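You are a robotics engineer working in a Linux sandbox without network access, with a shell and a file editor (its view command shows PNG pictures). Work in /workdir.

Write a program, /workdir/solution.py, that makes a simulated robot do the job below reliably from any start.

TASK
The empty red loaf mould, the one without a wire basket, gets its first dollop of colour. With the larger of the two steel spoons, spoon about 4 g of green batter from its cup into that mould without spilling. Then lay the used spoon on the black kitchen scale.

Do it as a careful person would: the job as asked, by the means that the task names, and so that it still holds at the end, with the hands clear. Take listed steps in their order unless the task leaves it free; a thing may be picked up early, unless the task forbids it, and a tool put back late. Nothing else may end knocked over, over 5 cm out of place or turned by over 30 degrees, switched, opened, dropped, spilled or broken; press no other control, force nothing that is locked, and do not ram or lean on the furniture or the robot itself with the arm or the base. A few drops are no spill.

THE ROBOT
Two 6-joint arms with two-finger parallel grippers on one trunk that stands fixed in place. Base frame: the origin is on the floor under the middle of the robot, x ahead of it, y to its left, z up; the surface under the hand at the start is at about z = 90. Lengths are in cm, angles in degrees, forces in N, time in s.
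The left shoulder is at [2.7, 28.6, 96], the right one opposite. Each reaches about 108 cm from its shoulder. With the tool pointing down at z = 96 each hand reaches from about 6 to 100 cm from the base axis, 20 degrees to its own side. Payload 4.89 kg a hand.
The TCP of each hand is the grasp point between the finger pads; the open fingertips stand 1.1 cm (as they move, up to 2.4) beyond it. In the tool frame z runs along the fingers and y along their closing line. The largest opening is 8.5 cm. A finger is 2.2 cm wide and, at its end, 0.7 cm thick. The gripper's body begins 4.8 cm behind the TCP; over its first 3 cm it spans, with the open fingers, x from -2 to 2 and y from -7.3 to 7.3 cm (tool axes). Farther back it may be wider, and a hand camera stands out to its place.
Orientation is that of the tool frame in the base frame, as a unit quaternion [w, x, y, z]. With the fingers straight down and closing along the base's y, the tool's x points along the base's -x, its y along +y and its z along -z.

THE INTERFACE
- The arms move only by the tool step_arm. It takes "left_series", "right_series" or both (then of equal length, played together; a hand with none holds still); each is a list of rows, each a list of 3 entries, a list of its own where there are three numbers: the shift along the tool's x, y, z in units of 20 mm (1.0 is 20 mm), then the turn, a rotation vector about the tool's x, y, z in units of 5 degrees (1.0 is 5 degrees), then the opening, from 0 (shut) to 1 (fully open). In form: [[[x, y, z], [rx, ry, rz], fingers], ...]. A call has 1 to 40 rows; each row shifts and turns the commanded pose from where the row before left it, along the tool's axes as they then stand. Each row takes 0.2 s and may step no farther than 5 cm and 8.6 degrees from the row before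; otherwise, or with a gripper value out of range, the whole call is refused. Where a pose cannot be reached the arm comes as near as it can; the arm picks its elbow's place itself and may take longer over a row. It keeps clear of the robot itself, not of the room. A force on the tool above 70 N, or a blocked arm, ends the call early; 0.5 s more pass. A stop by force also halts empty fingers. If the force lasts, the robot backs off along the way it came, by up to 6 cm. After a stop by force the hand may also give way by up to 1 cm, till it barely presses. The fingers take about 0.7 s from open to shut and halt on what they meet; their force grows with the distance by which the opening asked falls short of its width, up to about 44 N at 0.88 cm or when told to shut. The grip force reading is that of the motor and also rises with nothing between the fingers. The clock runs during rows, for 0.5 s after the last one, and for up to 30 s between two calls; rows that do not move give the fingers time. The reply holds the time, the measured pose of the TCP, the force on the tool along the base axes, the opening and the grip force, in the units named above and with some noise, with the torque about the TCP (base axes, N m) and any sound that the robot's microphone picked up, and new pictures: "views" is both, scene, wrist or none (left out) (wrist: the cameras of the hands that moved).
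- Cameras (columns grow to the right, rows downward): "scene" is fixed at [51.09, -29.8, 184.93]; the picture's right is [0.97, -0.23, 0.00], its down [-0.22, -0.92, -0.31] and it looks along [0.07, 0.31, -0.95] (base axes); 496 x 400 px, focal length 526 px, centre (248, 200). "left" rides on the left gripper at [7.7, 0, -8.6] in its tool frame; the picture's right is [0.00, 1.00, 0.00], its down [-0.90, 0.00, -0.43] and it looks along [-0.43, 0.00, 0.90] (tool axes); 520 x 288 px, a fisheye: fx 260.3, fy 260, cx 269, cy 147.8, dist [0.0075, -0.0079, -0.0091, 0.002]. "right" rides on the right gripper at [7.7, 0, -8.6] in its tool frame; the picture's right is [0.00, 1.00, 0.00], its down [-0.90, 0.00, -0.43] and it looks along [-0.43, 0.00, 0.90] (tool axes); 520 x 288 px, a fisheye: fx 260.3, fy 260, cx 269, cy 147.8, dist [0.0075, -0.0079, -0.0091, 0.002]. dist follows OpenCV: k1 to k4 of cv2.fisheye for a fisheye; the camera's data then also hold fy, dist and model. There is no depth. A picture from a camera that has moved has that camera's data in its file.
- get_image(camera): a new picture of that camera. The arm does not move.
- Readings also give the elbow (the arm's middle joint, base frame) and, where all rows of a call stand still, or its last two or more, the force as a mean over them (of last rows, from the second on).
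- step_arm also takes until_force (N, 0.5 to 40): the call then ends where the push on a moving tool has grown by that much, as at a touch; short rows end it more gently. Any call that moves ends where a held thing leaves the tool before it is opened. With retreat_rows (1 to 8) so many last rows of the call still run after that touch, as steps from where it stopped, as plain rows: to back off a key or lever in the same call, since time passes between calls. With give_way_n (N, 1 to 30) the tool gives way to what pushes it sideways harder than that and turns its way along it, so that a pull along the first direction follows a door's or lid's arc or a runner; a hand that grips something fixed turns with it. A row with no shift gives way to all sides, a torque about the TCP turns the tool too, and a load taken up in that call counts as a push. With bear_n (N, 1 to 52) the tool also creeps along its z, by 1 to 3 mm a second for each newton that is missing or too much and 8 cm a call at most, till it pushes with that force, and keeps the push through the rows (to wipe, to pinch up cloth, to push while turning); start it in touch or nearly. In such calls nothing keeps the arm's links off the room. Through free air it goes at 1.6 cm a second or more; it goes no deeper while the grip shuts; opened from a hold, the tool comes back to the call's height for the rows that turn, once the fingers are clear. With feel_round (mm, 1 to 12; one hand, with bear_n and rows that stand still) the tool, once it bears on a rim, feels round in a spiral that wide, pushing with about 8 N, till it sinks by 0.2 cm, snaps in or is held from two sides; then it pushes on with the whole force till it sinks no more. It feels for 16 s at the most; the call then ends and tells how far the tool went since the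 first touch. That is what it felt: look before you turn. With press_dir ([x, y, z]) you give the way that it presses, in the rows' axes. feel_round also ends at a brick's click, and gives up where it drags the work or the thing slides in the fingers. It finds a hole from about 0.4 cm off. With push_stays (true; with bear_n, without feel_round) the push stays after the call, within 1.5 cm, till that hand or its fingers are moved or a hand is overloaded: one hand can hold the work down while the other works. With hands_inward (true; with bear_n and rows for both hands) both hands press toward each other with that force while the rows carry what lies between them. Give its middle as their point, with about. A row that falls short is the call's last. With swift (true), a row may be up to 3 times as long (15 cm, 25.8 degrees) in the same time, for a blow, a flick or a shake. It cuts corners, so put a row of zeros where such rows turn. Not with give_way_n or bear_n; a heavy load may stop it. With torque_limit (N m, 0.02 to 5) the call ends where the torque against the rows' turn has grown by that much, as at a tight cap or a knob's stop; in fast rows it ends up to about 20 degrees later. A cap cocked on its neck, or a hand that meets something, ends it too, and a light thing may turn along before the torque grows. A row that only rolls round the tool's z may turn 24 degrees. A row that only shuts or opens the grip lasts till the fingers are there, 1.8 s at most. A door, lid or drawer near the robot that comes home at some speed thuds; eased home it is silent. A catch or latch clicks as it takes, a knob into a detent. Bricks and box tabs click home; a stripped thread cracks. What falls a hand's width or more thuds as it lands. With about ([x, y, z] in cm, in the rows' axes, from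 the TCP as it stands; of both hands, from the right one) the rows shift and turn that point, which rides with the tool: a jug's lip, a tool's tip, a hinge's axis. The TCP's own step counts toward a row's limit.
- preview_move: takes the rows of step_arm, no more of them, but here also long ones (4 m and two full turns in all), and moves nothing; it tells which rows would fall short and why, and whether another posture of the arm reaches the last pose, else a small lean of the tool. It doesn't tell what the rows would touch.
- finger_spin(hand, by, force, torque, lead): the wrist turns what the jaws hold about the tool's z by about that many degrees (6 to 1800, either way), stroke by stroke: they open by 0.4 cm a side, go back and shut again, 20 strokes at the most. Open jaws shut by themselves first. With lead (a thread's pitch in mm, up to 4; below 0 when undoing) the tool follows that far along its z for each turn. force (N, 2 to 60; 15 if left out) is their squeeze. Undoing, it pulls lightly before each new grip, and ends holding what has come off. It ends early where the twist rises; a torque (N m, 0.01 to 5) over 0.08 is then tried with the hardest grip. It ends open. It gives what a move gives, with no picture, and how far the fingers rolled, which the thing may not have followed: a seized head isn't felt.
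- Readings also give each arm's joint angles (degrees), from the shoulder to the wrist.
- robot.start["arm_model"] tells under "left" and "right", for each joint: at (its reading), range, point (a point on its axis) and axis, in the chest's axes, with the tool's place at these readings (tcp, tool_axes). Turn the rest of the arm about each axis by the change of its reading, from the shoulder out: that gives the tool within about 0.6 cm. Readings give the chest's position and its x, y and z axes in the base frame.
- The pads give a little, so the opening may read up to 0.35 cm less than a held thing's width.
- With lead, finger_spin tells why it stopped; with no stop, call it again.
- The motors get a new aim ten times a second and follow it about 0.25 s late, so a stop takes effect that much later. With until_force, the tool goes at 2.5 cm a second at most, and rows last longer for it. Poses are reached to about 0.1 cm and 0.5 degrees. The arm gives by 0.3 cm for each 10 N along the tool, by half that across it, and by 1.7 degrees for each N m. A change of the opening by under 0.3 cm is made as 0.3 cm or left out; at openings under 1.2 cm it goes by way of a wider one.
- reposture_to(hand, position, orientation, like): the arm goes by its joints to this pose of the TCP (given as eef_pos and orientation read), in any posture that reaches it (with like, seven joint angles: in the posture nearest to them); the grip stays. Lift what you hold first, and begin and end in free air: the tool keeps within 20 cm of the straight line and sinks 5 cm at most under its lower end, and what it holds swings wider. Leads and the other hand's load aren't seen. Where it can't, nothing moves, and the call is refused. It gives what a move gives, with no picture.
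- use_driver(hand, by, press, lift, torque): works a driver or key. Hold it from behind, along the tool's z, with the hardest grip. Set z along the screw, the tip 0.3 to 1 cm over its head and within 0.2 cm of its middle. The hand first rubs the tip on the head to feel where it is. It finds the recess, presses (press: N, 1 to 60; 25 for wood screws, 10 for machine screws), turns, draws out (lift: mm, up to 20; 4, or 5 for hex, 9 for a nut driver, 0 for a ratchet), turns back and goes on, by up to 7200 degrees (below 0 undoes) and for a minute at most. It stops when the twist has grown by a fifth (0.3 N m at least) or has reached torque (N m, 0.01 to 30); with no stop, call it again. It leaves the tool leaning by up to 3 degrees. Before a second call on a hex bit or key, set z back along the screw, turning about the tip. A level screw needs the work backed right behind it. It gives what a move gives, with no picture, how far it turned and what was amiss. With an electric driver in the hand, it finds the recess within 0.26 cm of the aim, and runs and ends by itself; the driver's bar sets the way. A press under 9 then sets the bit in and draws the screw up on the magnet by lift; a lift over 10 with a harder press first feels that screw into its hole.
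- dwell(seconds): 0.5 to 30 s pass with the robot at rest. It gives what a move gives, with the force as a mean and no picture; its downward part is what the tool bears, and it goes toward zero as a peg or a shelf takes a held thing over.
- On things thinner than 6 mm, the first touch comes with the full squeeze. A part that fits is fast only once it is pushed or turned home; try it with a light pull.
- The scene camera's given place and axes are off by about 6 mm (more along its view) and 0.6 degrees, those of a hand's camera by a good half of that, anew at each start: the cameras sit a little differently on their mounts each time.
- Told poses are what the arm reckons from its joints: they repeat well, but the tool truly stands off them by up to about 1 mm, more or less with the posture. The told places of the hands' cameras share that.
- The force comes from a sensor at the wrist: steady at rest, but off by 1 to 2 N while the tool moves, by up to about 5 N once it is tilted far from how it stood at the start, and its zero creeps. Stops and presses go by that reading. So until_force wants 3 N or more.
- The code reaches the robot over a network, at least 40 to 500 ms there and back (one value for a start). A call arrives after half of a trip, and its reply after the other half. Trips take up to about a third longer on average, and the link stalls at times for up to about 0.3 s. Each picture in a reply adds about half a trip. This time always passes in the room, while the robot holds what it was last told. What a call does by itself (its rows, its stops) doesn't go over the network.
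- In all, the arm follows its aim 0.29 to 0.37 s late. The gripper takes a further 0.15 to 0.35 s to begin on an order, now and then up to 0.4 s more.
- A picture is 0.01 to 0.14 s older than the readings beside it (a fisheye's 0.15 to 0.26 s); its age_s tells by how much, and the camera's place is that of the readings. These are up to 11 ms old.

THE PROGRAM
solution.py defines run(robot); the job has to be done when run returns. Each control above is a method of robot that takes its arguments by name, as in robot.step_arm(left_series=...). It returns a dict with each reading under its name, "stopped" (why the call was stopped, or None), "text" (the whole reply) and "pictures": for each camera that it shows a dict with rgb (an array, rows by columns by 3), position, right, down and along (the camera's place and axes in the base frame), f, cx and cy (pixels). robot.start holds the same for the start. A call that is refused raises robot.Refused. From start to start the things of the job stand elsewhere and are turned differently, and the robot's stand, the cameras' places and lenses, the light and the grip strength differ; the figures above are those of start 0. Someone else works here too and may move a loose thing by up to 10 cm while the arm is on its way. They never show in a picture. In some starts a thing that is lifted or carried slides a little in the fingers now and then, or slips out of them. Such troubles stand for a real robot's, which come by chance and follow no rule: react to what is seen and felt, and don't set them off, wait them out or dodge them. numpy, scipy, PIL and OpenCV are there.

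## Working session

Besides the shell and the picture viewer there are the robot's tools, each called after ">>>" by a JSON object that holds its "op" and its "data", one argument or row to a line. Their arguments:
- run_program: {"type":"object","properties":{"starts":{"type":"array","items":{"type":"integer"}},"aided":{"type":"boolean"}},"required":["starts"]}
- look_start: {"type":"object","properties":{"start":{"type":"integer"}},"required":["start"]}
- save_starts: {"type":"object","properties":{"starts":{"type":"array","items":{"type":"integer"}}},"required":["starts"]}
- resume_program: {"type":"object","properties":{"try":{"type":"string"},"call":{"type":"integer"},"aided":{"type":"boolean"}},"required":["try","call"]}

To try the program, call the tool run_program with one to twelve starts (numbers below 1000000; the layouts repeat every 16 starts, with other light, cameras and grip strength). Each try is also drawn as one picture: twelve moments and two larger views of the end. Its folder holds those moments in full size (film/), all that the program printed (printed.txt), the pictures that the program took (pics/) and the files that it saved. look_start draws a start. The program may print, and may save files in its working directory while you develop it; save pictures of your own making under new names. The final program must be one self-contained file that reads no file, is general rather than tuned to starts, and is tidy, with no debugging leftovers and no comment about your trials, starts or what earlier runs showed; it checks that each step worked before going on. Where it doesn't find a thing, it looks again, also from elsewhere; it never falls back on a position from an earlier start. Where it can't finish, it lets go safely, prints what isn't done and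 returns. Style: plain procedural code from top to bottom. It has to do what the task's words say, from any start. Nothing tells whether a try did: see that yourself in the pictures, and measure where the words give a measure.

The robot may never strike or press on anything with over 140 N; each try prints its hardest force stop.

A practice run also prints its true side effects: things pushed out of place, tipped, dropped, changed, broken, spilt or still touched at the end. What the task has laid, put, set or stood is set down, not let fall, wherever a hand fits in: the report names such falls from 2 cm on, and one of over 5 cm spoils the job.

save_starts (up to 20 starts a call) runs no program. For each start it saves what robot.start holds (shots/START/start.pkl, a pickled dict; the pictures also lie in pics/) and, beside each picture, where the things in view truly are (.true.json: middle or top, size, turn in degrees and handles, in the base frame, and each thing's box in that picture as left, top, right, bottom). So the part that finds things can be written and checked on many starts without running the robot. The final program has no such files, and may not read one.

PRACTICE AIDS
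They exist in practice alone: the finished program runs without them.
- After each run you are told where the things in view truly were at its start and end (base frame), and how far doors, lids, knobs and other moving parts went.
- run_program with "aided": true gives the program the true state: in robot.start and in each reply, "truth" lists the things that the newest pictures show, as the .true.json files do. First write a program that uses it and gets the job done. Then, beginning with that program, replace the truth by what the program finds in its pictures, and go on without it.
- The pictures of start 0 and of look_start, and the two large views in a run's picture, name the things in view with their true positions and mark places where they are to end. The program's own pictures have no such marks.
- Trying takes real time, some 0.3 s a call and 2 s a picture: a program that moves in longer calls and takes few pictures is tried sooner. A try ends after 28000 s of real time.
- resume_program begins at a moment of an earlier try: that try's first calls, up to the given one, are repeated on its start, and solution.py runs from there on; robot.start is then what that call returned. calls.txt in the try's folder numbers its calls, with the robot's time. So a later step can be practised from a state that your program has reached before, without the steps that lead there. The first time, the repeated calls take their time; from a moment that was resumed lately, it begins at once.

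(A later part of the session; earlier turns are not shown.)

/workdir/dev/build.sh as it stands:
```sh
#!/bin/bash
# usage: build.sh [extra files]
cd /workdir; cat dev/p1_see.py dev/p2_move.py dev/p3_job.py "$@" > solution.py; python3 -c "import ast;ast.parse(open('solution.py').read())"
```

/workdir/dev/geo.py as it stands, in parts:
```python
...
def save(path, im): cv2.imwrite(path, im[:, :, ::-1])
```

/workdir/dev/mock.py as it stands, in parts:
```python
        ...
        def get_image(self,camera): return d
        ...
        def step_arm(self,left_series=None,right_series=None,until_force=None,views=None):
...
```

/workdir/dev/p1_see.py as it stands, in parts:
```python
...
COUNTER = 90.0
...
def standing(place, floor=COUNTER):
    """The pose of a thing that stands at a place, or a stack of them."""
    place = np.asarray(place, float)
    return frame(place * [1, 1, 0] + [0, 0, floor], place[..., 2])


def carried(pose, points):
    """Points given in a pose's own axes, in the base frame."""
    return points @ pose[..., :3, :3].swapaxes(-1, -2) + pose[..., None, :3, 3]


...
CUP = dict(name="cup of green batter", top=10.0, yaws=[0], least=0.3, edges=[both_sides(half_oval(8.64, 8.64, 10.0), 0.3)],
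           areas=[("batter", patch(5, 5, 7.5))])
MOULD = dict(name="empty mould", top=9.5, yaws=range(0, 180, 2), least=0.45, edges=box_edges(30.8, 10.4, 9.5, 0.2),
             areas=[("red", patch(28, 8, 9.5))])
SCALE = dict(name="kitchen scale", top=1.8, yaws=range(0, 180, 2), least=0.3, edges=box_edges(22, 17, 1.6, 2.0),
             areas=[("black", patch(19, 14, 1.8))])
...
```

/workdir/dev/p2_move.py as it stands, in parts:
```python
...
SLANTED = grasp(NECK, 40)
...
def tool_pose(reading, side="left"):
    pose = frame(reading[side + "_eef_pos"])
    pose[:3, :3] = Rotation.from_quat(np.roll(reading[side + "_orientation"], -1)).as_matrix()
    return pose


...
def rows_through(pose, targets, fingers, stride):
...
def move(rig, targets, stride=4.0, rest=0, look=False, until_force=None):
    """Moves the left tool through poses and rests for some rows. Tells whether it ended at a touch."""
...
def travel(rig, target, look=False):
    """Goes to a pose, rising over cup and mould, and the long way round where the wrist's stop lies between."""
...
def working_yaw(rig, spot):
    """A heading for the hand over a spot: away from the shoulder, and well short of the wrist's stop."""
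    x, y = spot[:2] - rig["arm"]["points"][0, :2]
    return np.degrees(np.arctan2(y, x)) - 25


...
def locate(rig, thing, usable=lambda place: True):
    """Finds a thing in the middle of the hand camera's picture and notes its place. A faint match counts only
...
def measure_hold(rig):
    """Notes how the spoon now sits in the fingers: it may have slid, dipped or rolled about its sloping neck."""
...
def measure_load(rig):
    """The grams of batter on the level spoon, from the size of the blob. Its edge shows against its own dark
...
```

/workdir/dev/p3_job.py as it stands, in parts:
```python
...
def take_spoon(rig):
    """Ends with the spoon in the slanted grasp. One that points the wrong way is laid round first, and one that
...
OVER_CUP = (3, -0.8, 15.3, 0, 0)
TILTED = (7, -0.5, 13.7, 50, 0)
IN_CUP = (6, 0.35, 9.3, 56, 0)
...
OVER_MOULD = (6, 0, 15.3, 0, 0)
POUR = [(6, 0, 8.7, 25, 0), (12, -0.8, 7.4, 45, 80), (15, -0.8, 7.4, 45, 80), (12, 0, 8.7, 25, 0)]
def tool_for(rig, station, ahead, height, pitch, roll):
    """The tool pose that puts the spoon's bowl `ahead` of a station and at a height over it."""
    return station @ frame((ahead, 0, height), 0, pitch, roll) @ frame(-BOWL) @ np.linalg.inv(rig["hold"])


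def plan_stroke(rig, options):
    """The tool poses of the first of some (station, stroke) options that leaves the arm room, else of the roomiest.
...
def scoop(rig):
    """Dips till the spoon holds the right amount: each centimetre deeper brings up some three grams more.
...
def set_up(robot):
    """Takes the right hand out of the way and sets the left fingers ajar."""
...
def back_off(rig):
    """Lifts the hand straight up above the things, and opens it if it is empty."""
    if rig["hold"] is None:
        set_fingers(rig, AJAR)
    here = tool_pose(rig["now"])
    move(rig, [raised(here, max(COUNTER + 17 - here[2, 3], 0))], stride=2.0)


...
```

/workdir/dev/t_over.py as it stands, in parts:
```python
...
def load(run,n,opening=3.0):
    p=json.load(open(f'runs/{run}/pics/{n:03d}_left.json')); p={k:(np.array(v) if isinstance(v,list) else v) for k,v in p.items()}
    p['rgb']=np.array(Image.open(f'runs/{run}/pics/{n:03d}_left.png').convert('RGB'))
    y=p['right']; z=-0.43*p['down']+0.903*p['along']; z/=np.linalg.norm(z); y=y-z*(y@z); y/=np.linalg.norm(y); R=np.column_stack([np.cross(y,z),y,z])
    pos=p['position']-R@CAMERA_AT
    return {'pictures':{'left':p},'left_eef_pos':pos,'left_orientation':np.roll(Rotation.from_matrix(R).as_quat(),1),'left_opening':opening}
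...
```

```bash
cd /workdir && grep -l -E "2\.68|polyfit|lstsq" dev/*.py old/*/*.py old/*.py | tr '\n' ' '; echo; for f in dev/t_load.py dev/t_load0.py dev/t_load2.py dev/t_load3.py; do echo "== $f"; head -c 1500 $f; done; ls runs | head -60 | tr '\n' ' '
```

```text
dev/l_cmp.py dev/p2_move.py old/v4/p2_move.py old/v4/solution.py old/v5/p2_move.py old/v5/solution.py old/v6/p2_move.py old/v6/solution.py old/v7/p2_move.py old/v7/solution.py 
== dev/t_load.py
import sys, pickle, glob, time, os
sys.path.insert(0,'dev'); import geo
from multiprocessing import Pool
src=''.join(open(f'dev/{f}.py').read() for f in ('p1_see','p2_move','p3_job'))
exec(src.replace("** 0.15, area","** 0.15, area, u, v, radii[loop]").replace("    match, area = max(map(blob_round, us, vs))","    match, area, u, v, RR = max(map(blob_round, us, vs), key=lambda r: r[0]); global L; L=locals()"))
def one(f):
    rig=pickle.load(open(f,'rb')); t0=time.time()
    if os.environ.get('HOLD'): measure_hold(rig)
    g=measure_load(rig); dt=time.time()-t0; m=L['match']
    v=L['view']; Z=1.45; u0,v0=224,42
    im=cv2.resize(np.clip(v['rgb'][v0:v0+102,u0:u0+90]*1.4,0,255).astype(np.uint8),None,fx=Z,fy=Z,interpolation=cv2.INTER_CUBIC)
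    R=L['RR']*L['per_cm']; A=L['angles'][:,0]
    for a,r in list(zip(A,R))[::3]+[(0,0)]: cv2.circle(im,(int((L['u']+r*np.cos(a)-u0+.5)*Z),int((L['v']+r*np.sin(a)-v0+.5)*Z)),1,(255,0,0),-1)
    cv2.putText(im,'%.1fg m%.2f'%(g,m),(3,142),0,.45,(255,255,0)); cv2.putText(im,f[6:].replace('_start','/')[:10],(3,10),0,.35,(0,0,255))
    return im,(f,g,m,R/L['per_cm'],dt)
if __name__=='__main__':
    r=Pool(os.cpu_count()).map(one,sys.argv[1:]); out=[x[0] for x in r]
    pickle.dump([x[1] for x in r],open('/tmp/loads.pkl','wb')); print('time',max(x[1][4] for x in r))
    out+=[out[0]*0]*(-len(out)%11)
    geo.save('v/a.png',np.vstack([np.hstack(out[i:i+11]) for i in range(0,len(out),11)]))
== dev/t_load0.py
import sys, pickle, glob, time
sys.path.insert(0,'dev'); import geo
src=open('/tmp/base.py').read().replace("    return 0.0 if match < 0.45","    global LAST; LAST=(oval,match,per_cm)\n    return 0.0 if match < 0.45")
exec(src)
np.set_printoptions(precision=2, suppress=True, linewidth=200)
out=[]
def rig_of(f):
    if f.endswith('pkl'): return pickle.load(open(f,'rb'))
    c=geo.load(f); y=c['right']; z=0.902*c['along']-0.4318*c['down']; z/=np.linalg.norm(z); R=np.column_stack([np.cross(y,z),y,z])
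    now={'left_eef_pos':c['position']-R@CAMERA_AT,'left_orientation':np.roll(Rotation.from_matrix(R).as_quat(),1),'left_opening':1.0,'pictures':{'left':c}}
    rig=dict(now=now,camera_shift=np.array([.72,.46,-.72]),hold=np.linalg.inv(grasp(-3,35)),slip=np.array([0,0,0,0,-5.,0])); return rig
for f in sys.argv[1:]:
    rig=rig_of(f); t0=time.time()
    g=measure_load(rig); o,m,pc=LAST; v=hand_view(rig,False)
    im=cv2.resize(np.clip(v['rgb'][:110,215:320]*1.3,0,255).astype(np.uint8),None,fx=2.1,fy=2.1,interpolation=cv2.INTER_CUBIC)
    for a in np.linspace(0,6.28,24): cv2.circle(im,(int((o[0]+o[2]*np.cos(a)-214.5)*2.1),int((o[1]+o[3]*np.sin(a)+.5)*2.1)),1,(255,0,0),-1)
    cv2.putText(im,'%.1fg m%.2f %.2fx%.2f'%(g,m,2*o[2]/pc,2*o[3]/pc),(3,222),0,.5,(255,255,0)); cv2.putText(im,f[5:].replace('pics/','').replace('_start','/')[:16],(3,204),0,.5,(255,255,0))
    out.append(im)
out+=[out[0]*0]*(-len(out)%7)
geo.save('v/a.png',np.vstack([np.hstack(out[i:i+7]) for i in range(0,len(out),7)]== dev/t_load2.py
import sys, pickle, glob
from multiprocessing import Pool
exec(open('/tmp/base.py').read()); np.set_printoptions(precision=2,suppress=True,linewidth=200)
def load2(view,bowl,k,step=5,power=0.15):
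    us, vs = project(view, carried(bowl, patch(2.7, 1.0, 0, (10, 3))))
    per_cm = abs(us[-5] - us[5])
    light, green = np.log(view["rgb"] @ [1, 0.25, 1] + 20), view["kinds"]["green"]
    if k:
        K=cv2.getStructuringElement(cv2.MORPH_ELLIPSE,(k,k))
        light,green=cv2.morphologyEx(light,cv2.MORPH_OPEN,K),cv2.morphologyEx(green,cv2.MORPH_CLOSE,K)
    light=cv2.GaussianBlur(light,(0,0),0.7)
    angles, radii = np.linspace(0, 2 * np.pi, 72, endpoint=False)[:, None], np.arange(0.35, 2.2, 0.025)
    def blob_round(u, v):
        def rays(image, beyond):
            return sample(image, u + (radii * per_cm + beyond) * np.cos(angles), v + (radii * per_cm + beyond) * np.sin(angles))
        edges = np.tanh((rays(light, -1.2) - rays(light, 1.2)) / 0.2) * rays(green, -3) * rays(green, 1.5)
        loop = best_loop(edges)
        area = np.pi * np.mean(radii[loop] ** 2)
        return edges[np.arange(len(loop)), loop].mean() * area ** power, area
    match, area = max(map(blob_round, us, vs))
    return 0.64 * area ** 1.25, match/area**power*area**.15
def one(f):
    rig=pickle.load(open(f,'rb'))
    if rig['hold'] is None or 'left' not in (rig['now'].get('pictures') or {}): return None
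    view=hand_view(rig,hide_spoon=False); bowl=tool_pose(rig["now"]) @ rig["hold"] @ frame(BOWL == dev/t_load3.py
import sys, pickle, glob, time
sys.path.insert(0,'dev'); import geo
from multiprocessing import Pool
exec(open('/tmp/base.py').read()); np.set_printoptions(precision=2,suppress=True,linewidth=200)
def load3(view,bowl,w=1.2,power=.15):
    us, vs = project(view, carried(bowl, patch(2.7, 1.0, 0, (10, 3))))
    per_cm = abs(us[-5] - us[5])
    light, green = cv2.GaussianBlur(np.log(view["rgb"] @ [1, 0.25, 1] + 20), (0, 0), 0.7), view["kinds"]["green"]
    angles = np.linspace(0, 2 * np.pi, 72, endpoint=False)
    def score(ovals):
        u, v, radius, stretch, skew = ovals.T[..., None]
        radii = np.clip(radius, 0.35, 2) * per_cm * (1 + np.clip(stretch, -.15, .15) * np.cos(2 * angles) + np.clip(skew, -.06, .06) * np.sin(2 * angles))
        def ring(image, beyond):
            return sample(image, u + (radii + beyond) * np.cos(angles), v + (radii + beyond) * np.sin(angles))
        return (np.tanh((ring(light, -w) - ring(light, w)) / 0.2) * ring(green, -3) * ring(green, 1.5)).mean(-1) * (np.pi*np.clip(radius[:, 0], .35, 2)**2) ** power
    us, vs = project(view, carried(bowl, patch(2.7, 1.2, 0, (28, 13))))
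    G = np.array([[u, v, r, s, 0] for u, v in zip(us, vs) for r in np.arange(0.4, 1.8, 0.05) for s in (-.08, 0)])
    sc = score(G); fits = [climb(score, G[i], [1, 1, 0.05, 0.04, 0.02]) for i in np.argsort(-sc)[:4]]
    o, m = max(fits, key=lambda f: f[1])
    return 0.64 * (np.pi * o[2] ** 2) ** 1.25, m, o, per_cm
def one(f):
    rig=pickle.load(open(f,'rb'))
    if rig002_start0 003_start13 004_start3 005_start25 006_start25 007_start25 008_start25 011_start0 011_start11 011_start14 011_start2 011_start5 011_start8 012_start16 012_start18 012_start21 012_start24 012_start27 012_start29 013_start24 014_start25 015_start18 015_start24 015_start29 015_start32 015_start33 015_start36 015_start38 015_start39 015_start42 015_start44 015_start47 015_start5 016_start24 016_start29 016_start32 016_start33 016_start39 016_start5 017_start0 017_start13 017_start19 017_start25 017_start3 017_start47 017_start7 017_start9 018_start0 018_start13 018_start19 018_start25 018_start3 018_start47 018_start7 018_start9 019_start0 019_start13 019_start19 019_start25 019_start3 
```

```bash
cd /workdir && cat > dev/z5.py <<'E'


# ---- calibration: five loads on to the scale
def ways_to_pour_scale(rig):
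    scale = rig["places"][SCALE["name"]]
    for rise in (1.8, 3.3, 4.8):
        for turn in (0, 10, -10, 18):
            yield standing([scale[0] + 2, scale[1] + 2, working_yaw(rig, scale) + turn], COUNTER + rise), [OVER_MOULD, *POUR, OVER_MOULD]
def run(robot):
    rig = set_up(robot); total = []
    for thing in (SCALE, MOULD, CUP): locate(rig, thing)
    for attempt in range(4):
        try:
            take_spoon(rig); break
        except Setback as s:
            print(s); back_off(rig)
    try:
        for i in range(5):
            rig["leeway"] = 0.9
            scoop(rig); g = measure_load(rig)
            path = plan_stroke(rig, ways_to_pour_scale(rig)); travel(rig, path[0]); move(rig, path, look=True); measure_hold(rig)
            total.append(g); print("poured %.2f left %.1f sum %.2f" % (g, measure_load(rig), sum(total)), "slip", rig["slip"].round(1), "t", rig["now"]["t"])
            robot.get_image(camera="scene")
    except Setback as s:
        print(s)
E
dev/build.sh dev/z5.py
```

```text
(no output)
```

>>> {"op": "run_program", "data": {
  "starts": [2005,2007,2010,2019],
  "aided": true
}}

```text
start 2005: the program crashed; ended at 174 s after 66 calls; force stops 0; side effects: spilled 4 ml or g; dessert spoon is still touched; something was spilt; picture: runs/055_start2005/film.png
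truly, at the start (base frame, cm): spoon middle [63.6, 46.0, 90.9], turned 42.0 degrees; cup of green batter middle [63.3, 18.0, 95.0], turned -171.0 degrees; empty loaf mould middle [85.0, 5.0, 94.7], turned -90.0 degrees; kitchen scale pan top [76.8, -27.0, 91.8], turned -90.0 degrees; kitchen scale tare button middle [66.4, -32.5, 91.9], slid to -0.0 (shut 0.0, open 0.2); kitchen scale middle [75.0, -27.0, 90.9], turned -90.0 degrees
truly, at the end (base frame, cm): spoon middle [63.7, 24.9, 104.8], turned -93.0 degrees; cup of green batter middle [63.3, 18.0, 95.0], turned -171.0 degrees; empty loaf mould middle [85.0, 5.0, 94.7], turned -90.0 degrees; kitchen scale pan top [76.8, -27.0, 91.8], turned -90.0 degrees; pink spatula spoon middle [91.2, 30.8, 90.4], turned -47.0 degrees
truly, parts that move: kitchen scale tare button slides from 0 (shut) to 2 (open) mm: -0 at the start, -0 to -0 on the way, -0 at the end; key of the stick blender slides from 0 (shut) to 3 (open) mm: -0 at the start, -0 to -0 on the way, -0 at the end; top left drawer unit drawer slides from 0 (shut) to 475 (open) mm: 0 at the start, 0 to 0 on the way, 0 at the end; emulsifying disc turns from 0 (shut) to 360 (open) degrees: 0 at the start, 0 to 0 on the way, 0 at the end; second left drawer unit drawer slides from 0 (shut) to 475 (open) mm: 0 at the start, 0 to 0 on the way, 0 at the end
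the spoon has slipped out of the fingers
the spoon has slipped out of the fingers
The spoon holds about 3.6 g of batter.
Traceback (most recent call last):
  File "solution.py", line 968, in run
    path = plan_stroke(rig, ways_to_pour_scale(rig)); travel(rig, path[0]); move(rig, path, look=True); measure_hold(rig)
  File "solution.py", line 757, in plan_stroke
    raise Unfinished("the arm has no room to work with the spoon")
<run_path>.Unfinished: the arm has no room to work with the spoon

start 2007: the program crashed; ended at 118 s after 41 calls; force stops 0; side effects: spilled 4 ml or g; dessert spoon is still touched; something was spilt; picture: runs/055_start2007/film.png
truly, at the start (base frame, cm): spoon middle [90.7, 48.2, 90.9], turned 31.0 degrees; cup of green batter middle [69.3, -9.2, 95.0], turned 135.0 degrees; empty loaf mould middle [85.0, 5.0, 94.7], turned -90.0 degrees; kitchen scale pan top [76.8, -27.0, 91.8], turned -90.0 degrees; kitchen scale tare button middle [66.4, -32.5, 91.9], slid to -0.0 (shut 0.0, open 0.2); kitchen scale middle [75.0, -27.0, 90.9], turned -90.0 degrees
truly, at the end (base frame, cm): spoon middle [71.0, -4.4, 104.7], turned -111.0 degrees; cup of green batter middle [68.4, -11.3, 95.0], turned 126.0 degrees; empty loaf mould middle [85.0, 5.0, 94.7], turned -90.0 degrees; kitchen scale pan top [76.8, -27.0, 91.8], turned -90.0 degrees; kitchen scale middle [75.0, -27.0, 90.9], turned -90.0 degrees; kitchen scale tare button middle [66.4, -32.5, 91.9], slid to -0.0 (shut 0.0, open 0.2); wire basket middle [106.4, 5.2, 95.7], turned -79.0 degrees; rainbow soap loaf middle [106.5, 5.0, 95.2]; loaf mould middle [106.5, 5.0, 95.3], turned -79.0 degrees; pink spatula spoon middle [91.2, 30.8, 90.4],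 turned -47.0 degrees
truly, parts that move: kitchen scale tare button slides from 0 (shut) to 2 (open) mm: -0 at the start, -0 to -0 on the way, -0 at the end; top left drawer unit drawer slides from 0 (shut) to 475 (open) mm: 0 at the start, 0 to 0 on the way, 0 at the end; dial turns from 0 (shut) to 355 (open) degrees: 0 at the start, 0 to 0 on the way, 0 at the end; second left drawer unit drawer slides from 0 (shut) to 475 (open) mm: 0 at the start, 0 to 0 on the way, 0 at the end
The spoon holds about 4.2 g of batter.
Traceback (most recent call last):
  File "solution.py", line 968, in run
    path = plan_stroke(rig, ways_to_pour_scale(rig)); travel(rig, path[0]); move(rig, path, look=True); measure_hold(rig)
  File "solution.py", line 757, in plan_stroke
    raise Unfinished("the arm has no room to work with the spoon")
<run_path>.Unfinished: the arm has no room to work with the spoon

start 2010: the program ran to its end; ended at 135 s after 51 calls; force stops 0; side effects: spoon was let fall 4 cm into its place; picture: runs/055_start2010/film.png
truly, at the start (base frame, cm): spoon middle [77.1, 56.3, 90.9], turned -177.0 degrees; cup of green batter middle [56.0, 5.0, 95.0], turned 93.0 degrees; empty loaf mould middle [80.9, 6.6, 94.7], turned 87.0 degrees; kitchen scale pan top [71.8, -22.0, 91.8], turned -90.0 degrees; kitchen scale tare button middle [61.4, -27.5, 91.9], slid to -0.0 (shut 0.0, open 0.2); kitchen scale middle [70.0, -22.0, 90.9], turned -90.0 degrees
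truly, at the end (base frame, cm): spoon middle [74.3, 51.7, 90.9], turned -41.0 degrees; cup of green batter middle [56.0, 5.0, 95.0], turned 93.0 degrees; empty loaf mould middle [80.9, 6.6, 94.7], turned 87.0 degrees; kitchen scale pan top [71.8, -22.0, 91.8], turned -90.0 degrees; pink spatula spoon middle [86.2, 35.8, 90.4], turned -47.0 degrees; mixing pitcher middle [95.4, 70.5, 97.8], turned -10.0 degrees; stick blender middle [87.0, 81.0, 107.0], turned -90.0 degrees; infrared thermometer middle [115.7, 46.7, 97.4], turned -15.0 degrees; trigger of the thermometer middle [115.9, 46.6, 98.5], slid to -0.0 (shut 0.0, open 0.5); cup of lye solution middle [113.0, 60.0, 96.0], turned -155.0 degrees
truly, parts that move: kitchen scale tare button slides from 0 (shut) to 2 (open) mm: -0 at the start, -0 to -0 on the way, -0 at the end; top left drawer unit drawer slides from 0 (shut) to 475 (open) mm: 0 at the start, 0 to 0 on the way, 0 at the end; dial turns from 0 (shut) to 355 (open) degrees: 0 at the start, 0 to 0 on the way, 0 at the end; second left drawer unit drawer slides from 0 (shut) to 475 (open) mm: 0 at the start, 0 to 0 on the way, 0 at the end; hot plate stir dial turns from 0 (shut) to 180 (open) degrees: 0 at the start, 0 to 0 on the way, 0 at the end; trigger of the thermometer slides from 0 (shut) to 5 (open) mm: -0 at the start, -0 to -0 on the way, -0 at the end
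the spoon has slipped out of the fingers
the spoon has slipped out of the fingers

start 2019: the program ran to its end; ended at 218 s after 63 calls; force stops 0; side effects: spilled 20 ml or g; cup green was pushed out of place; dessert spoon is still touched; something was spilt; picture: runs/055_start2019/film.png
truly, at the start (base frame, cm): spoon middle [79.5, 56.4, 90.9], turned -36.0 degrees; cup of green batter middle [72.0, 10.0, 95.0], turned 122.0 degrees; empty loaf mould middle [86.5, 8.5, 94.7], turned -83.0 degrees; kitchen scale pan top [76.8, -22.0, 91.8], turned -90.0 degrees; kitchen scale tare button middle [66.4, -27.5, 91.9], slid to -0.0 (shut 0.0, open 0.2); kitchen scale middle [75.0, -22.0, 90.9], turned -90.0 degrees
truly, at the end (base frame, cm): spoon middle [74.6, -13.8, 106.5], turned -67.0 degrees; cup of green batter middle [71.1, 4.0, 95.0], turned 115.0 degrees; empty loaf mould middle [86.5, 8.5, 94.7], turned -83.0 degrees; kitchen scale middle [75.0, -22.0, 90.9], turned -90.0 degrees; kitchen scale tare button middle [66.4, -27.5, 91.9], slid to -0.0 (shut 0.0, open 0.2); teal spatula spoon middle [98.0, -32.5, 90.4], turned 6.0 degrees; swirl stick middle [98.0, -37.5, 90.3], turned 1.0 degrees; empty mixing cup middle [92.0, -47.5, 95.0], turned -90.0 degrees; wire basket middle [106.4, 10.2, 95.7], turned -79.0 degrees; rainbow soap loaf middle [106.5, 9.9, 95.2]; loaf mould middle [106.5, 10.0, 95.3], turned -79.0 degrees; teaspoon middle [112.0, -16.5, 90.7], turned -10.0 degrees
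truly, parts that move: kitchen scale tare button slides from 0 (shut) to 2 (open) mm: -0 at the start, -0 to -0 on the way, -0 at the end; top left drawer unit drawer slides from 0 (shut) to 475 (open) mm: 0 at the start, 0 to 0 on the way, 0 at the end; dial turns from 0 (shut) to 355 (open) degrees: 0 at the start, 0 to 0 on the way, 0 at the end; second left drawer unit drawer slides from 0 (shut) to 475 (open) mm: 0 at the start, 0 to 0 on the way, 0 at the end
The spoon holds about 3.4 g of batter.
poured 3.44 left 0.0 sum 3.44 slip [0. 0. 0. 0. 0. 0.] t 72.3
The spoon holds about 4.5 g of batter.
poured 4.47 left 0.0 sum 7.91 slip [0. 0. 0. 0. 0. 0.] t 123.9
The spoon holds about 4.3 g of batter.
poured 4.30 left 0.0 sum 12.21 slip [0. 0. 0. 0. 0. 0.] t 154.9
The spoon holds about 3.9 g of batter.
poured 3.88 left 0.0 sum 16.09 slip [0. 0. 0. 0. 0. 0.] t 186.8
The spoon holds about 3.8 g of batter.
poured 3.79 left 0.0 sum 19.88 slip [0. 0. 0. 0. 0. 0.] t 217.6
```

```bash
cd /workdir && cat > dev/z6.py <<'E'


# ---- from the hover over the cup: other exits, then short turns in free air
np.set_printoptions(precision=2, suppress=True, linewidth=200)
def run(robot):
    rig = dict(robot=robot, now=robot.start, fingers=0.0, hold=np.linalg.inv(SLANTED), places={}, slip=np.zeros(6), camera_shift=np.zeros(3))
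    P = tool_pose(robot.start) @ rig["hold"]; yaw = np.degrees(np.arctan2(P[1, 0], P[0, 0]))
    def truth(name="cup of green batter"):
        return next((t for t in rig["now"]["truth"] if t["name"] == name), None)
    move(rig, [], look=True)
    def go(keys, **k):
        keys = np.array(keys); steps = [np.linspace(a[1:], b[1:], int(b[0]) + 1)[1:] for a, b in zip(keys, keys[1:])]
        move(rig, [tool_for(rig, station, *v) for v in np.vstack(steps)], **k)
    D = (3, 0.9, 6.45, 56, 0)
    LEVEL = (6, *OVER_CUP[1:])
    V = dict(V1=[(3, 0.7, 7.7, 52, 0), (3, 0.05, 8.8, 45, 0), (1, -0.3, 12.4, 45, 0), (7, *OVER_CUP[1:])],
             V2=[(3, 0.7, 7.7, 52, 0), (3, 0.3, 8.4, 45, 0), (4, 0.3, 8.7, 36, 0), (2, -0.3, 12.0, 36, 0), (5, *OVER_CUP[1:])],
             V3=[(1, 0.7, 7.7, 52, 0), (1, 0.05, 8.8, 45, 0), (1, -0.3, 12.4, 45, 0), (7, *OVER_CUP[1:])],
             V4=[(2, 0.0, 13.0, 56, 0), (8, *OVER_CUP[1:])],
             V5=[(3, 0.7, 7.7, 52, 0), (3, 0.3, 8.4, 45, 0), (7, 0.3, 9.0, 30, 0), (2, -0.3, 12.0, 30, 0), (5, *OVER_CUP[1:])])
    for name in V:
        station = standing([*truth()["centre"][:2], yaw])
        move(rig, [tool_for(rig, station, *OVER_CUP[1:])])
        go([OVER_CUP, TILTED], rest=1); go([TILTED, IN_CUP], rest=2)
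        go([IN_CUP, D, D, *V[name]], look=True)
        c = truth(); print(name, carried(np.linalg.inv(station), np.array([c["centre"]]))[0] - [0, 0, 5], "load %.1f" % measure_load(rig), "open", rig["now"]["left_opening"])
    go([OVER_CUP, TILTED], rest=15)
    go([TILTED, (4, 0, 17, 45, 0)], rest=3)
    out = []
    for i in range(90):
        target = tool_for(rig, station, 0, 17, 31 if i % 2 == 0 else 45, 0)
        last = tool_for(rig, station, 0, 17, 45 if i % 2 == 0 else 31, 0)
        t0 = rig["now"]["t"]
        rig["now"] = robot.step_arm(left_series=rows_through(last, [target], 0.0, 4.0))
        M = np.linalg.inv(station) @ tool_pose(rig["now"]) @ rig["hold"]
        out.append([rig["now"]["t"], rig["now"]["t"] - t0, *carried(M, np.array([[9.4, 0, 1.6]]))[0], -np.degrees(np.arcsin(M[2, 0])), *rig["now"]["left_joint angles"]])
    np.save("air.npy", out)
E
dev/build.sh dev/z6.py
```

```text
(no output)
```

>>> {"op": "resume_program", "data": {
  "try": "047_start2001",
  "call": 36,
  "aided": true
}}

```text
start 2001: the program ran to its end; ended at 304 s after 113 calls; force stops 0; side effects: dessert spoon is still touched; picture: runs/056_start2001/film.png
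truly, at the start (base frame, cm): spoon middle [78.7, 62.1, 90.9], turned -85.0 degrees; cup of green batter middle [70.3, 10.9, 95.0], turned -167.0 degrees; empty loaf mould middle [83.8, 6.6, 94.7], turned 93.0 degrees; kitchen scale pan top [76.8, -22.0, 91.8], turned -90.0 degrees; kitchen scale tare button middle [66.4, -27.5, 91.9], slid to -0.0 (shut 0.0, open 0.2); kitchen scale middle [75.0, -22.0, 90.9], turned -90.0 degrees
truly, at the end (base frame, cm): spoon middle [70.9, 16.0, 110.8], turned -95.0 degrees; cup of green batter middle [70.3, 10.9, 95.0], turned -166.0 degrees; empty loaf mould middle [83.8, 6.6, 94.7], turned 93.0 degrees; kitchen scale pan top [76.8, -22.0, 91.8], turned -90.0 degrees; pink spatula spoon middle [91.2, 35.8, 90.4], turned -47.0 degrees; wire basket middle [106.4, 10.2, 95.7], turned -79.0 degrees; rainbow soap loaf middle [106.5, 10.0, 95.2]; loaf mould middle [106.5, 10.0, 95.3], turned -79.0 degrees; kitchen scale middle [75.0, -22.0, 90.9], turned -90.0 degrees
truly, parts that move: kitchen scale tare button slides from 0 (shut) to 2 (open) mm: -0 at the start, -0 to -0 on the way, -0 at the end
V1 [0. 0. 0.] load 2.4 open 0.65
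V2 [0. 0. 0.] load 2.4 open 0.65
V3 [0. 0. 0.] load 3.7 open 0.65
V4 [0. 0. 0.] load 3.2 open 0.65
V5 [0. 0. 0.] load 2.1 open 0.65
```

```bash
cd /workdir; python3 - <<'E'
import numpy as np
np.set_printoptions(precision=2,suppress=True,linewidth=200)
A=np.load('runs/056_start2001/air.npy')
for par in (0,1):
    B=A[par::2]; M=np.median(B,0); print('median',M[1:]); D=B-M
    print('std',D.std(0)[1:])
    for b,d in zip(B,D):
        if np.abs(d[2:5]).max()>.15 or abs(d[5])>.5: print(b[0],d[1:])
print(A[:8])
E
cat runs/056_start2001/calls.txt | sed -n 37,60p | tr '\n' ';'
```

```text
median [ 1.4   2.45  0.05 15.43 31.07  8.2  25.9   0.   63.3  89.5  81.1  92.8 ]
std [0.07 0.04 0.02 0.03 0.11 0.05 0.07 0.   0.11 0.13 0.1  0.1 ]
median [ 1.4   1.98  0.04 14.84 44.95 13.9  29.2   0.   56.3  84.6  94.9  98.6 ]
std [0.06 0.04 0.03 0.03 0.09 0.06 0.09 0.   0.18 0.2  0.08 0.14]
[[177.2    1.3    2.5    0.04  15.45  30.99   8.2   25.8    0.    63.4   89.7   81.1   92.8 ]
 [178.6    1.4    2.02   0.06  14.81  45.11  14.    29.1    0.    56.5   84.9   95.    98.6 ]
 [180.1    1.5    2.52  -0.01  15.42  31.14   8.2   26.     0.    63.1   89.2   81.1   92.8 ]
 [181.6    1.5    2.06  -0.    14.87  45.11  14.    29.2    0.    56.3   84.6   95.    98.7 ]
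 [183.     1.4    2.53   0.06  15.45  30.99   8.2   25.8    0.    63.3   89.6   81.1   92.8 ]
 [184.4    1.4    2.02   0.06  14.86  45.11  13.9   29.2    0.    56.2   84.5   95.    98.7 ]
 [185.8    1.4    2.47   0.05  15.44  31.07   8.2   25.8    0.    63.3   89.5   81.1   92.9 ]
 [187.3    1.5    2.07   0.04  14.84  45.02  13.9   29.3    0.    56.2   84.4   94.9   98.7 ]]
37 105.5 s step_arm;38 106.8 s step_arm;39 109.5 s step_arm;40 112.1 s step_arm;41 117.5 s step_arm;42 119.3 s step_arm;43 121.9 s step_arm;44 124.6 s step_arm;45 130.6 s step_arm;46 132.3 s step_arm;47 134.9 s step_arm;48 137.5 s step_arm;49 142.1 s step_arm;50 143.8 s step_arm;51 146.4 s step_arm;52 149.0 s step_arm;53 153.7 s step_arm;54 155.5 s step_arm;55 158.1 s step_arm;56 160.7 s step_arm;57 167.4 s step_arm;58 173.5 s step_arm;59 175.9 s step_arm;60 177.2 s step_arm;
```

```bash
cd /workdir; ls; cat dev/build.sh; wc -l dev/p*.py; cat dev/p3_job.py
```

```text
dev
old
pics
runs
shots
solution.py
start0
v
#!/bin/bash
# usage: build.sh [extra files]
cd /workdir; cat dev/p1_see.py dev/p2_move.py dev/p3_job.py "$@" > solution.py; python3 -c "import ast;ast.parse(open('solution.py').read())"
  267 dev/p1_see.py
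  304 dev/p2_move.py
  376 dev/p3_job.py
  947 total


# ---------------------------------------------------------------- taking the spoon

def room_to_grip(rig, place, way):
    """The clearance of a grasp of the spoon, allowing for some error in its yaw; negative if the arm cannot do it."""
    targets = [standing(place + [0, 0, turn]) @ way for turn in (-3, 3)]
    return min(clearance(rig, pose) for pose in [*targets, raised(targets[0], LIFT)])


def can_grip_slanted(rig, place):
    """Only with the wrist on the robot's side of the spoon, clear of tall things, and on the working side of its stop."""
    off_working = (place[2] - working_yaw(rig, place) + 180) % 360 - 180
    return np.cos(np.radians(place[2])) > 0.55 and off_working < 30 and room_to_grip(rig, place, SLANTED) > 1.5


def locate_spoon(rig):
    """Looks for a spoon that the hand has room to take: lying free, or else with its bowl against another thing."""
    def usable(place):
        return any(room_to_grip(rig, place, way) > -0.5 for way in [*FROM_ABOVE, SLANTED])

    try:
        return locate(rig, SPOON, usable)
    except Unfinished:
        return locate(rig, CROWDED_SPOON, usable)


def free_places(rig, place):
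    """Places on the bare counter where the spoon could lie with its handle toward the robot, nearest first."""
    views = [hand_view(rig), scene_view(rig)]
    cup, scale = (rig["places"][thing["name"]] for thing in (CUP, SCALE))
    taken = np.vstack([carried(standing(place), SPOON_HANDLE[0]), carried(standing(cup), CUP["edges"][0][0]),
                       carried(standing(scale), SCALE["edges"][1][0])])
    grid = np.meshgrid(place[0] + np.arange(-20, 21, 2), place[1] + np.arange(-24, 25, 2), [-45, -30])
    places = np.column_stack([values.ravel() for values in grid])
    points = carried(standing(places), patch(24, 7, 0))
    local = carried(np.linalg.inv(standing(place)), points)
    bare = np.max([sample(view["kinds"]["counter"], *project(view, points)) for view in views], axis=0)
    bare[(np.abs(local[..., :2]) < (11, 3.5)).all(-1)] = 1
    inland = points[..., 0].min(-1) - taken[:, 0].min()
    cost = np.linalg.norm(places[:, :2] - place[:2], axis=1) + 150 * (1 - bare.mean(-1)) + 2 * np.maximum(2 - inland, 0)
    return [places[i] for i in np.argsort(cost) if inland[i] > -2 and bare[i].mean() > 0.7]


def ways_to_grip(rig, place):
    """The grasps that fit, best first. One from above comes with a place to lay the spoon, where the slanted one fits."""
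    if can_grip_slanted(rig, place):
        yield SLANTED, place
    rooms = [min(room_to_grip(rig, place, way), 2.5) for way in FROM_ABOVE]
    goals = free_places(rig, place)[:40]
    for index in np.argsort(np.negative(rooms), kind="stable"):
        for goal in goals if rooms[index] > -0.5 else []:
            if room_to_grip(rig, goal, FROM_ABOVE[index]) > 1.5 and all(
                    can_grip_slanted(rig, goal + [0, 0, turn]) for turn in (-5, 5)):
                yield FROM_ABOVE[index], goal
                break


def pick_up(rig, way, spoon=SPOON):
    """Grips the spoon's handle and lifts it."""
    target = standing(rig["places"][SPOON["name"]]) @ way
    travel(rig, raised(target, LIFT))
    move(rig, [raised(target, 3.5)], look=True)
    if not still_there(rig, spoon, 0.35):
        raise Setback("the spoon is no longer where it was seen")
    target = standing(rig["places"][SPOON["name"]]) @ way
    rig["grasps_tried"] += 1
    move(rig, [raised(target, 2.0), raised(target, -0.6)], stride=0.3, until_force=4)
    height = tool_pose(rig["now"])[2, 3] - target[2, 3] + 0.25
    if height > 0.6:
        raise Setback("the fingers met something above the counter")
    move(rig, [raised(target, max(height, -0.1))])
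    if not ON_EDGES < set_fingers(rig, 0.0) < 1.5:
        raise Setback("the fingers did not close on the handle")
    rig.update(hold=np.linalg.inv(way), slip=np.zeros(6), grasps_tried=0, loaded=False)
    move(rig, [raised(target, 1.0), raised(target, 3.0)], stride=2.0)


def set_down(rig, target):
    """Lowers the hand toward a pose till the spoon rests, lets go and lifts the hand away."""
    travel(rig, raised(target, 3.0))
    for force in (3, 6):
        touched = move(rig, [raised(target, -1.8)], stride=0.25, until_force=force)
        height = tool_pose(rig["now"])[2, 3] - target[2, 3]
        if height < 0.8:
            break
    if not touched or height > 2:
        raise Setback("the spoon did not come to rest where it should")
    rig["hold"] = None
    set_fingers(rig, AJAR)
    move(rig, [raised(tool_pose(rig["now"]), height) for height in (1.5, LIFT)], stride=2.5)


def feel_raised_end(rig, target):
    """Feels just above a grasp for the end of the handle, which stands off the counter only if the spoon is overturned."""
    travel(rig, raised(target, LIFT))
    rig["fingers"] = 0.55
    move(rig, [raised(target, 3.0)])
    move(rig, [raised(target, 0.7)], stride=0.3, until_force=4)
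    felt = set_fingers(rig, 0.0) > ON_EDGES
    set_fingers(rig, AJAR)
    move(rig, [raised(target, LIFT)])
    return felt


def swivel(way):
    """Tool poses, in the axes of a place, that stand an overturned spoon on its tip and lower its handle backward.
    The counter keeps the bowl up, so the handle swivels between the fingers."""
    shares = np.linspace(0, 1, 25)
    slopes = np.radians(78 - 70 * shares)
    ends = np.column_stack([9 - 16 * np.cos(slopes), 0 * shares, 1 + 16 * np.sin(slopes)])
    return frame(ends, pitch=78 + 60 * shares ** 2) @ frame((7, 0, -0.2)) @ OVERTURN @ way


def right_fallen_spoon(rig):
    """Sees to it that the spoon lies hollow side up. If it cannot be swivelled as it lies, it is laid round first."""
    for _ in range(5):
        seen = locate_spoon(rig)
        place = refine(hand_view(rig), OVERTURNED_SPOON, seen)[0]
        goals = free_places(rig, place)[:40]
        way = next((way for way in AT_HANDLE_END if room_to_grip(rig, place, way) > 0), None)
        if way is None or not feel_raised_end(rig, standing(place) @ way):
            return
        for poses, goal in product((swivel(way), raised(way, 2.0)[None]), goals):
            path = standing(goal) @ poses
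            if all(clearance(rig, pose) > 1 for pose in path[::6]):
                break
        else:
            raise Unfinished("there is no room to turn the spoon over")
        rig["places"][SPOON["name"]] = place
        pick_up(rig, way, OVERTURNED_SPOON)
        travel(rig, path[0])
        move(rig, path[1:])
        rig["hold"], rig["places"][SPOON["name"]] = np.linalg.inv(path[-1]) @ raised(standing(goal), 2.0), goal
        put_back(rig)
    raise Unfinished("the spoon does not stay hollow side up")


def take_spoon(rig):
    """Ends with the spoon in the slanted grasp. One that points the wrong way is laid round first, and one that
    leans far to a side is laid flat, since it would turn over in the fingers."""
    if rig["fallen"]:
        right_fallen_spoon(rig)
    for attempt in range(5):
        ways = list(islice(ways_to_grip(rig, locate_spoon(rig)), rig["grasps_tried"] + 1))
        if not ways:
            raise Unfinished("there is no room to take the spoon by its handle")
        way, goal = ways[rig["grasps_tried"] % len(ways)]
        pick_up(rig, way)
        if way is SLANTED and measure_hold(rig) and abs(rig["slip"][5]) < 10 + 3 * attempt:
            return
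        set_down(rig, standing(goal) @ frame(roll=-np.clip(rig["slip"][5], -15, 15)) @ way)
        rig["places"][SPOON["name"]] = goal
    raise Unfinished("the spoon does not sit well in the fingers")


# ---------------------------------------------------------------- spooning
# A stroke is a list of keys for the middle of the spoon's bowl: (rows to get there, ahead, height, pitch, roll).

OVER_CUP = (3, -0.8, 15.3, 0, 0)
TILTED = (7, -0.5, 13.7, 50, 0)
IN_CUP = (6, 0.35, 9.3, 56, 0)
FIRST_DIP_HEIGHT = 6.45
OUT_OF_CUP = [(1, 0.7, 7.7, 52, 0), (1, 0.05, 8.8, 45, 0), (4, -0.7, 11.4, 17, 0)]
OVER_MOULD = (6, 0, 15.3, 0, 0)
POUR = [(6, 0, 8.7, 25, 0), (12, -0.8, 7.4, 45, 80), (15, -0.8, 7.4, 45, 80), (12, 0, 8.7, 25, 0)]


def tool_for(rig, station, ahead, height, pitch, roll):
    """The tool pose that puts the spoon's bowl `ahead` of a station and at a height over it."""
    return station @ frame((ahead, 0, height), 0, pitch, roll) @ frame(-BOWL) @ np.linalg.inv(rig["hold"])


def plan_stroke(rig, options):
    """The tool poses of the first of some (station, stroke) options that leaves the arm room, else of the roomiest.
    A spoon that has rolled in the fingers is left leaning where the arm cannot hold it level."""
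    best = 0.0, None, None
    for lean, (station, keys) in product(rig["slip"][5] * np.array([0, 0.5, 1]), options):
        keys = np.add(keys, [0, 0, 0, 0, lean])
        room = min(clearance(rig, tool_for(rig, station, *key[1:])) for key in keys)
        best = max(best, (room, station, keys), key=lambda option: option[0])
        if room > 0.5:
            break
    _, station, keys = best
    if station is None:
        raise Unfinished("the arm has no room to work with the spoon")
    steps = [np.linspace(last[1:], key[1:], int(key[0]) + 1)[1:] for last, key in zip(keys, keys[1:])]
    return [tool_for(rig, station, *values) for values in np.vstack([keys[0, 1:], *steps])]


def hover_over(rig, thing, options):
    """Brings the level bowl over a thing and makes sure of the thing's place and of the grip. Gives the stroke from there."""
    for least in (0.55, 0.5, 0.4, 0.35, 0.35):
        travel(rig, plan_stroke(rig, options(rig))[0], look=True)
        measure_hold(rig)
        if still_there(rig, thing, least):
            return plan_stroke(rig, options(rig))
        locate(rig, thing)
    raise Unfinished(f"the {thing['name']} does not stay where it is seen")


def ways_to_dip(rig):
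    """Into the cup so steeply that the bowl runs empty and the fingers stay off the rim, then down to a height in the
    batter and quickly out and level."""
    cup, dip = rig["places"][CUP["name"]], [(3, 0.9, rig["dip_height"], 56, 0)] * 2
    for turn in (-45, -60, -30, -15, 0):
        yield standing([*cup[:2], working_yaw(rig, cup) + turn]), [OVER_CUP, TILTED, IN_CUP, *dip, *OUT_OF_CUP, OVER_CUP]


def ways_to_pour(rig):
    mould = standing(rig["places"][MOULD["name"]])
    for spot in carried(mould, np.array([[along, 0, 0] for along in (0, 4, -4, 8, -8)])):
        for rise in (0, 1.5, 3.0):
            for turn in (0, 10, -10, 18):
                yield standing([*spot[:2], working_yaw(rig, spot) + turn], COUNTER + rise), [OVER_MOULD, *POUR, OVER_MOULD]


def ways_to_lay(rig):
    """Across the middle of the pan, beyond the display; with the bowl a little down where the wrist needs to be higher."""
    scale = standing(rig["places"][SCALE["name"]])
    pan = max(carried(scale, np.array([[1.8, 0, 0], [-1.8, 0, 0]])), key=lambda point: point[0])
    for pitch, back in sorted(product(range(0, 25, 4), (1.5, 3, 4.5, 6)), key=lambda way: way[0] + 3 * way[1]):
        for yaw in (-50, -60, -40, -70):
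            yield standing([*pan[:2], yaw]), [(0, BOWL[0] - back, 15.3, 0, 0), (1, BOWL[0] - back, SCALE["top"] + BOWL[2], pitch, 0)]


def scoop(rig):
    """Dips till the spoon holds the right amount: each centimetre deeper brings up some three grams more.
    The arm settles above the rim and again inside it, since the cup is narrow and light. Every dip may shift it,
    so the leeway grows with each, most with one that does. A spoon that rolls in the fingers will soon turn on its side."""
    while rig["leeway"] < 1.8:
        tilt, enter, dip = np.split(hover_over(rig, CUP, ways_to_dip), np.cumsum([1 + TILTED[0], IN_CUP[0]]))
        move(rig, tilt, rest=1)
        move(rig, enter, rest=2)
        rig["loaded"] = True
        move(rig, dip, look=True)
        measure_hold(rig)
        rig["leeway"] += 0.1 if still_there(rig, CUP, 0.35) else 0.5
        grams, roll = measure_load(rig), abs(rig["slip"][5])
        if abs(grams - WANTED_GRAMS) < rig["leeway"] and roll < 25:
            print(f"The spoon holds about {grams:.1f} g of batter.")
            return
        if roll > 15:
            raise Setback("the spoon has rolled in the fingers")
        rig["dip_height"] = np.clip(rig["dip_height"] + np.clip((grams - WANTED_GRAMS) / 4, -0.4, 0.4), 5.6, 7.5)
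    raise Unfinished("the spoon does not bring up the right amount of batter")


def empty_into_cup(rig):
    """Holds a loaded spoon tilted over the cup till its batter has run back."""
    for _ in range(3):
        if rig["loaded"]:
            tilt = hover_over(rig, CUP, ways_to_dip)[:1 + TILTED[0]]
            move(rig, tilt, rest=25)
            move(rig, tilt[::-1], look=True)
            rig["loaded"] = measure_load(rig) > 0.5


def dollop_in_mould(rig):
    """Looks for green on the mould's floor, if need be from either side of the spoon."""
    here, mould = tool_pose(rig["now"]), standing(rig["places"][MOULD["name"]])
    for aside in (0, 7, -7):
        if aside:
            move(rig, [raised(here @ frame((0, aside, 0)), 3.0)], look=True)
        if area_share(hand_view(rig), "green", patch(28, 8, 0.6, (57, 17)), mould) > 0.005:
            return True
    return False


def pour(rig):
    """Tips the batter into the mould, and checks that it has left the spoon and lies in there."""
    for _ in range(3):
        path = hover_over(rig, MOULD, ways_to_pour)
        rig["tipped"] = True
        move(rig, path, look=True)
        measure_hold(rig)
        rig["loaded"] = measure_load(rig) > 0.5
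        if not rig["loaded"]:
            break
    else:
        raise Unfinished("the batter does not come off the spoon")
    if not dollop_in_mould(rig):
        raise Unfinished("no batter is to be seen in the mould")
    rig["served"] = True


def spoon_on_scale(rig):
    scale = rig["places"][SCALE["name"]]
    travel(rig, viewpoint(rig, SCALE, scale), look=True)
    return find(hand_view(rig), SPOON_ON_PAN, scale, (6, 4), COUNTER + SCALE["top"])[0][1] > SPOON_ON_PAN["least"]


def lay_on_scale(rig):
    set_down(rig, hover_over(rig, SCALE, ways_to_lay)[-1])
    if not spoon_on_scale(rig):
        raise Setback("the spoon is not to be seen on the scale")


def put_back(rig):
    set_down(rig, standing(rig["places"][SPOON["name"]]) @ np.linalg.inv(rig["hold"]))


# ---------------------------------------------------------------- the job

def set_up(robot):
    """Takes the right hand out of the way and sets the left fingers ajar."""
    rig = dict(robot=robot, arm=arm_model(robot.start), camera_shift=measure_camera_shift(robot.start), places={},
               fingers=AJAR, hold=None, slip=np.zeros(6), grasps_tried=0, fallen=False,
               leeway=FIRST_LEEWAY, dip_height=FIRST_DIP_HEIGHT, loaded=False, tipped=False, served=False)
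    right = tool_pose(robot.start, "right")
    rows = rows_through(right, [frame(RIGHT_HAND_REST - right[:3, 3]) @ right], 1.0, 4.0)
    rig["now"] = robot.step_arm(right_series=rows, left_series=[[[0, 0, 0], [0, 0, 0], AJAR]] * len(rows))
    return rig


def back_off(rig):
    """Lifts the hand straight up above the things, and opens it if it is empty."""
    if rig["hold"] is None:
        set_fingers(rig, AJAR)
    here = tool_pose(rig["now"])
    move(rig, [raised(here, max(COUNTER + 17 - here[2, 3], 0))], stride=2.0)


def work(rig):
    """Does those steps of the job that are still open. After a setback before the pouring, the spoon is gripped afresh."""
    for thing in (SCALE, MOULD, CUP):
        if thing["name"] not in rig["places"]:
            locate(rig, thing)
    if rig["hold"] is not None and not rig["tipped"]:
        empty_into_cup(rig)
        put_back(rig)
    if rig["hold"] is None:
        if rig["served"] and spoon_on_scale(rig):
            return
        take_spoon(rig)
    if not rig["tipped"]:
        scoop(rig)
    if not rig["served"]:
        pour(rig)
    lay_on_scale(rig)


def let_go(rig):
    """Frees the hand: a spoon that it still holds is emptied and goes on the scale, or else back where it lay.
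    Tells whether it went on the scale."""
    for step in (empty_into_cup, lay_on_scale, put_back):
        try:
            back_off(rig)
            if rig["hold"] is not None:
                step(rig)
                if step is lay_on_scale:
                    return True
        except (Setback, Unfinished, rig["robot"].Refused) as trouble:
            print("While letting go:", trouble)
    return False


def run(robot):
    rig = set_up(robot)
    for attempt in range(30):
        try:
            if attempt:
                back_off(rig)
            work(rig)
            print("The batter is in the mould and the spoon lies on the scale.")
            return
        except (Setback, robot.Refused) as setback:
            print("Setback:", setback)
        except Unfinished as reason:
            print("Giving up:", reason)
            break
    laid = let_go(rig)
    if not rig["served"]:
        print("Not done: spooning the batter into the mould.")
    if not laid:
        print("Not done: laying the spoon on the scale.")
```

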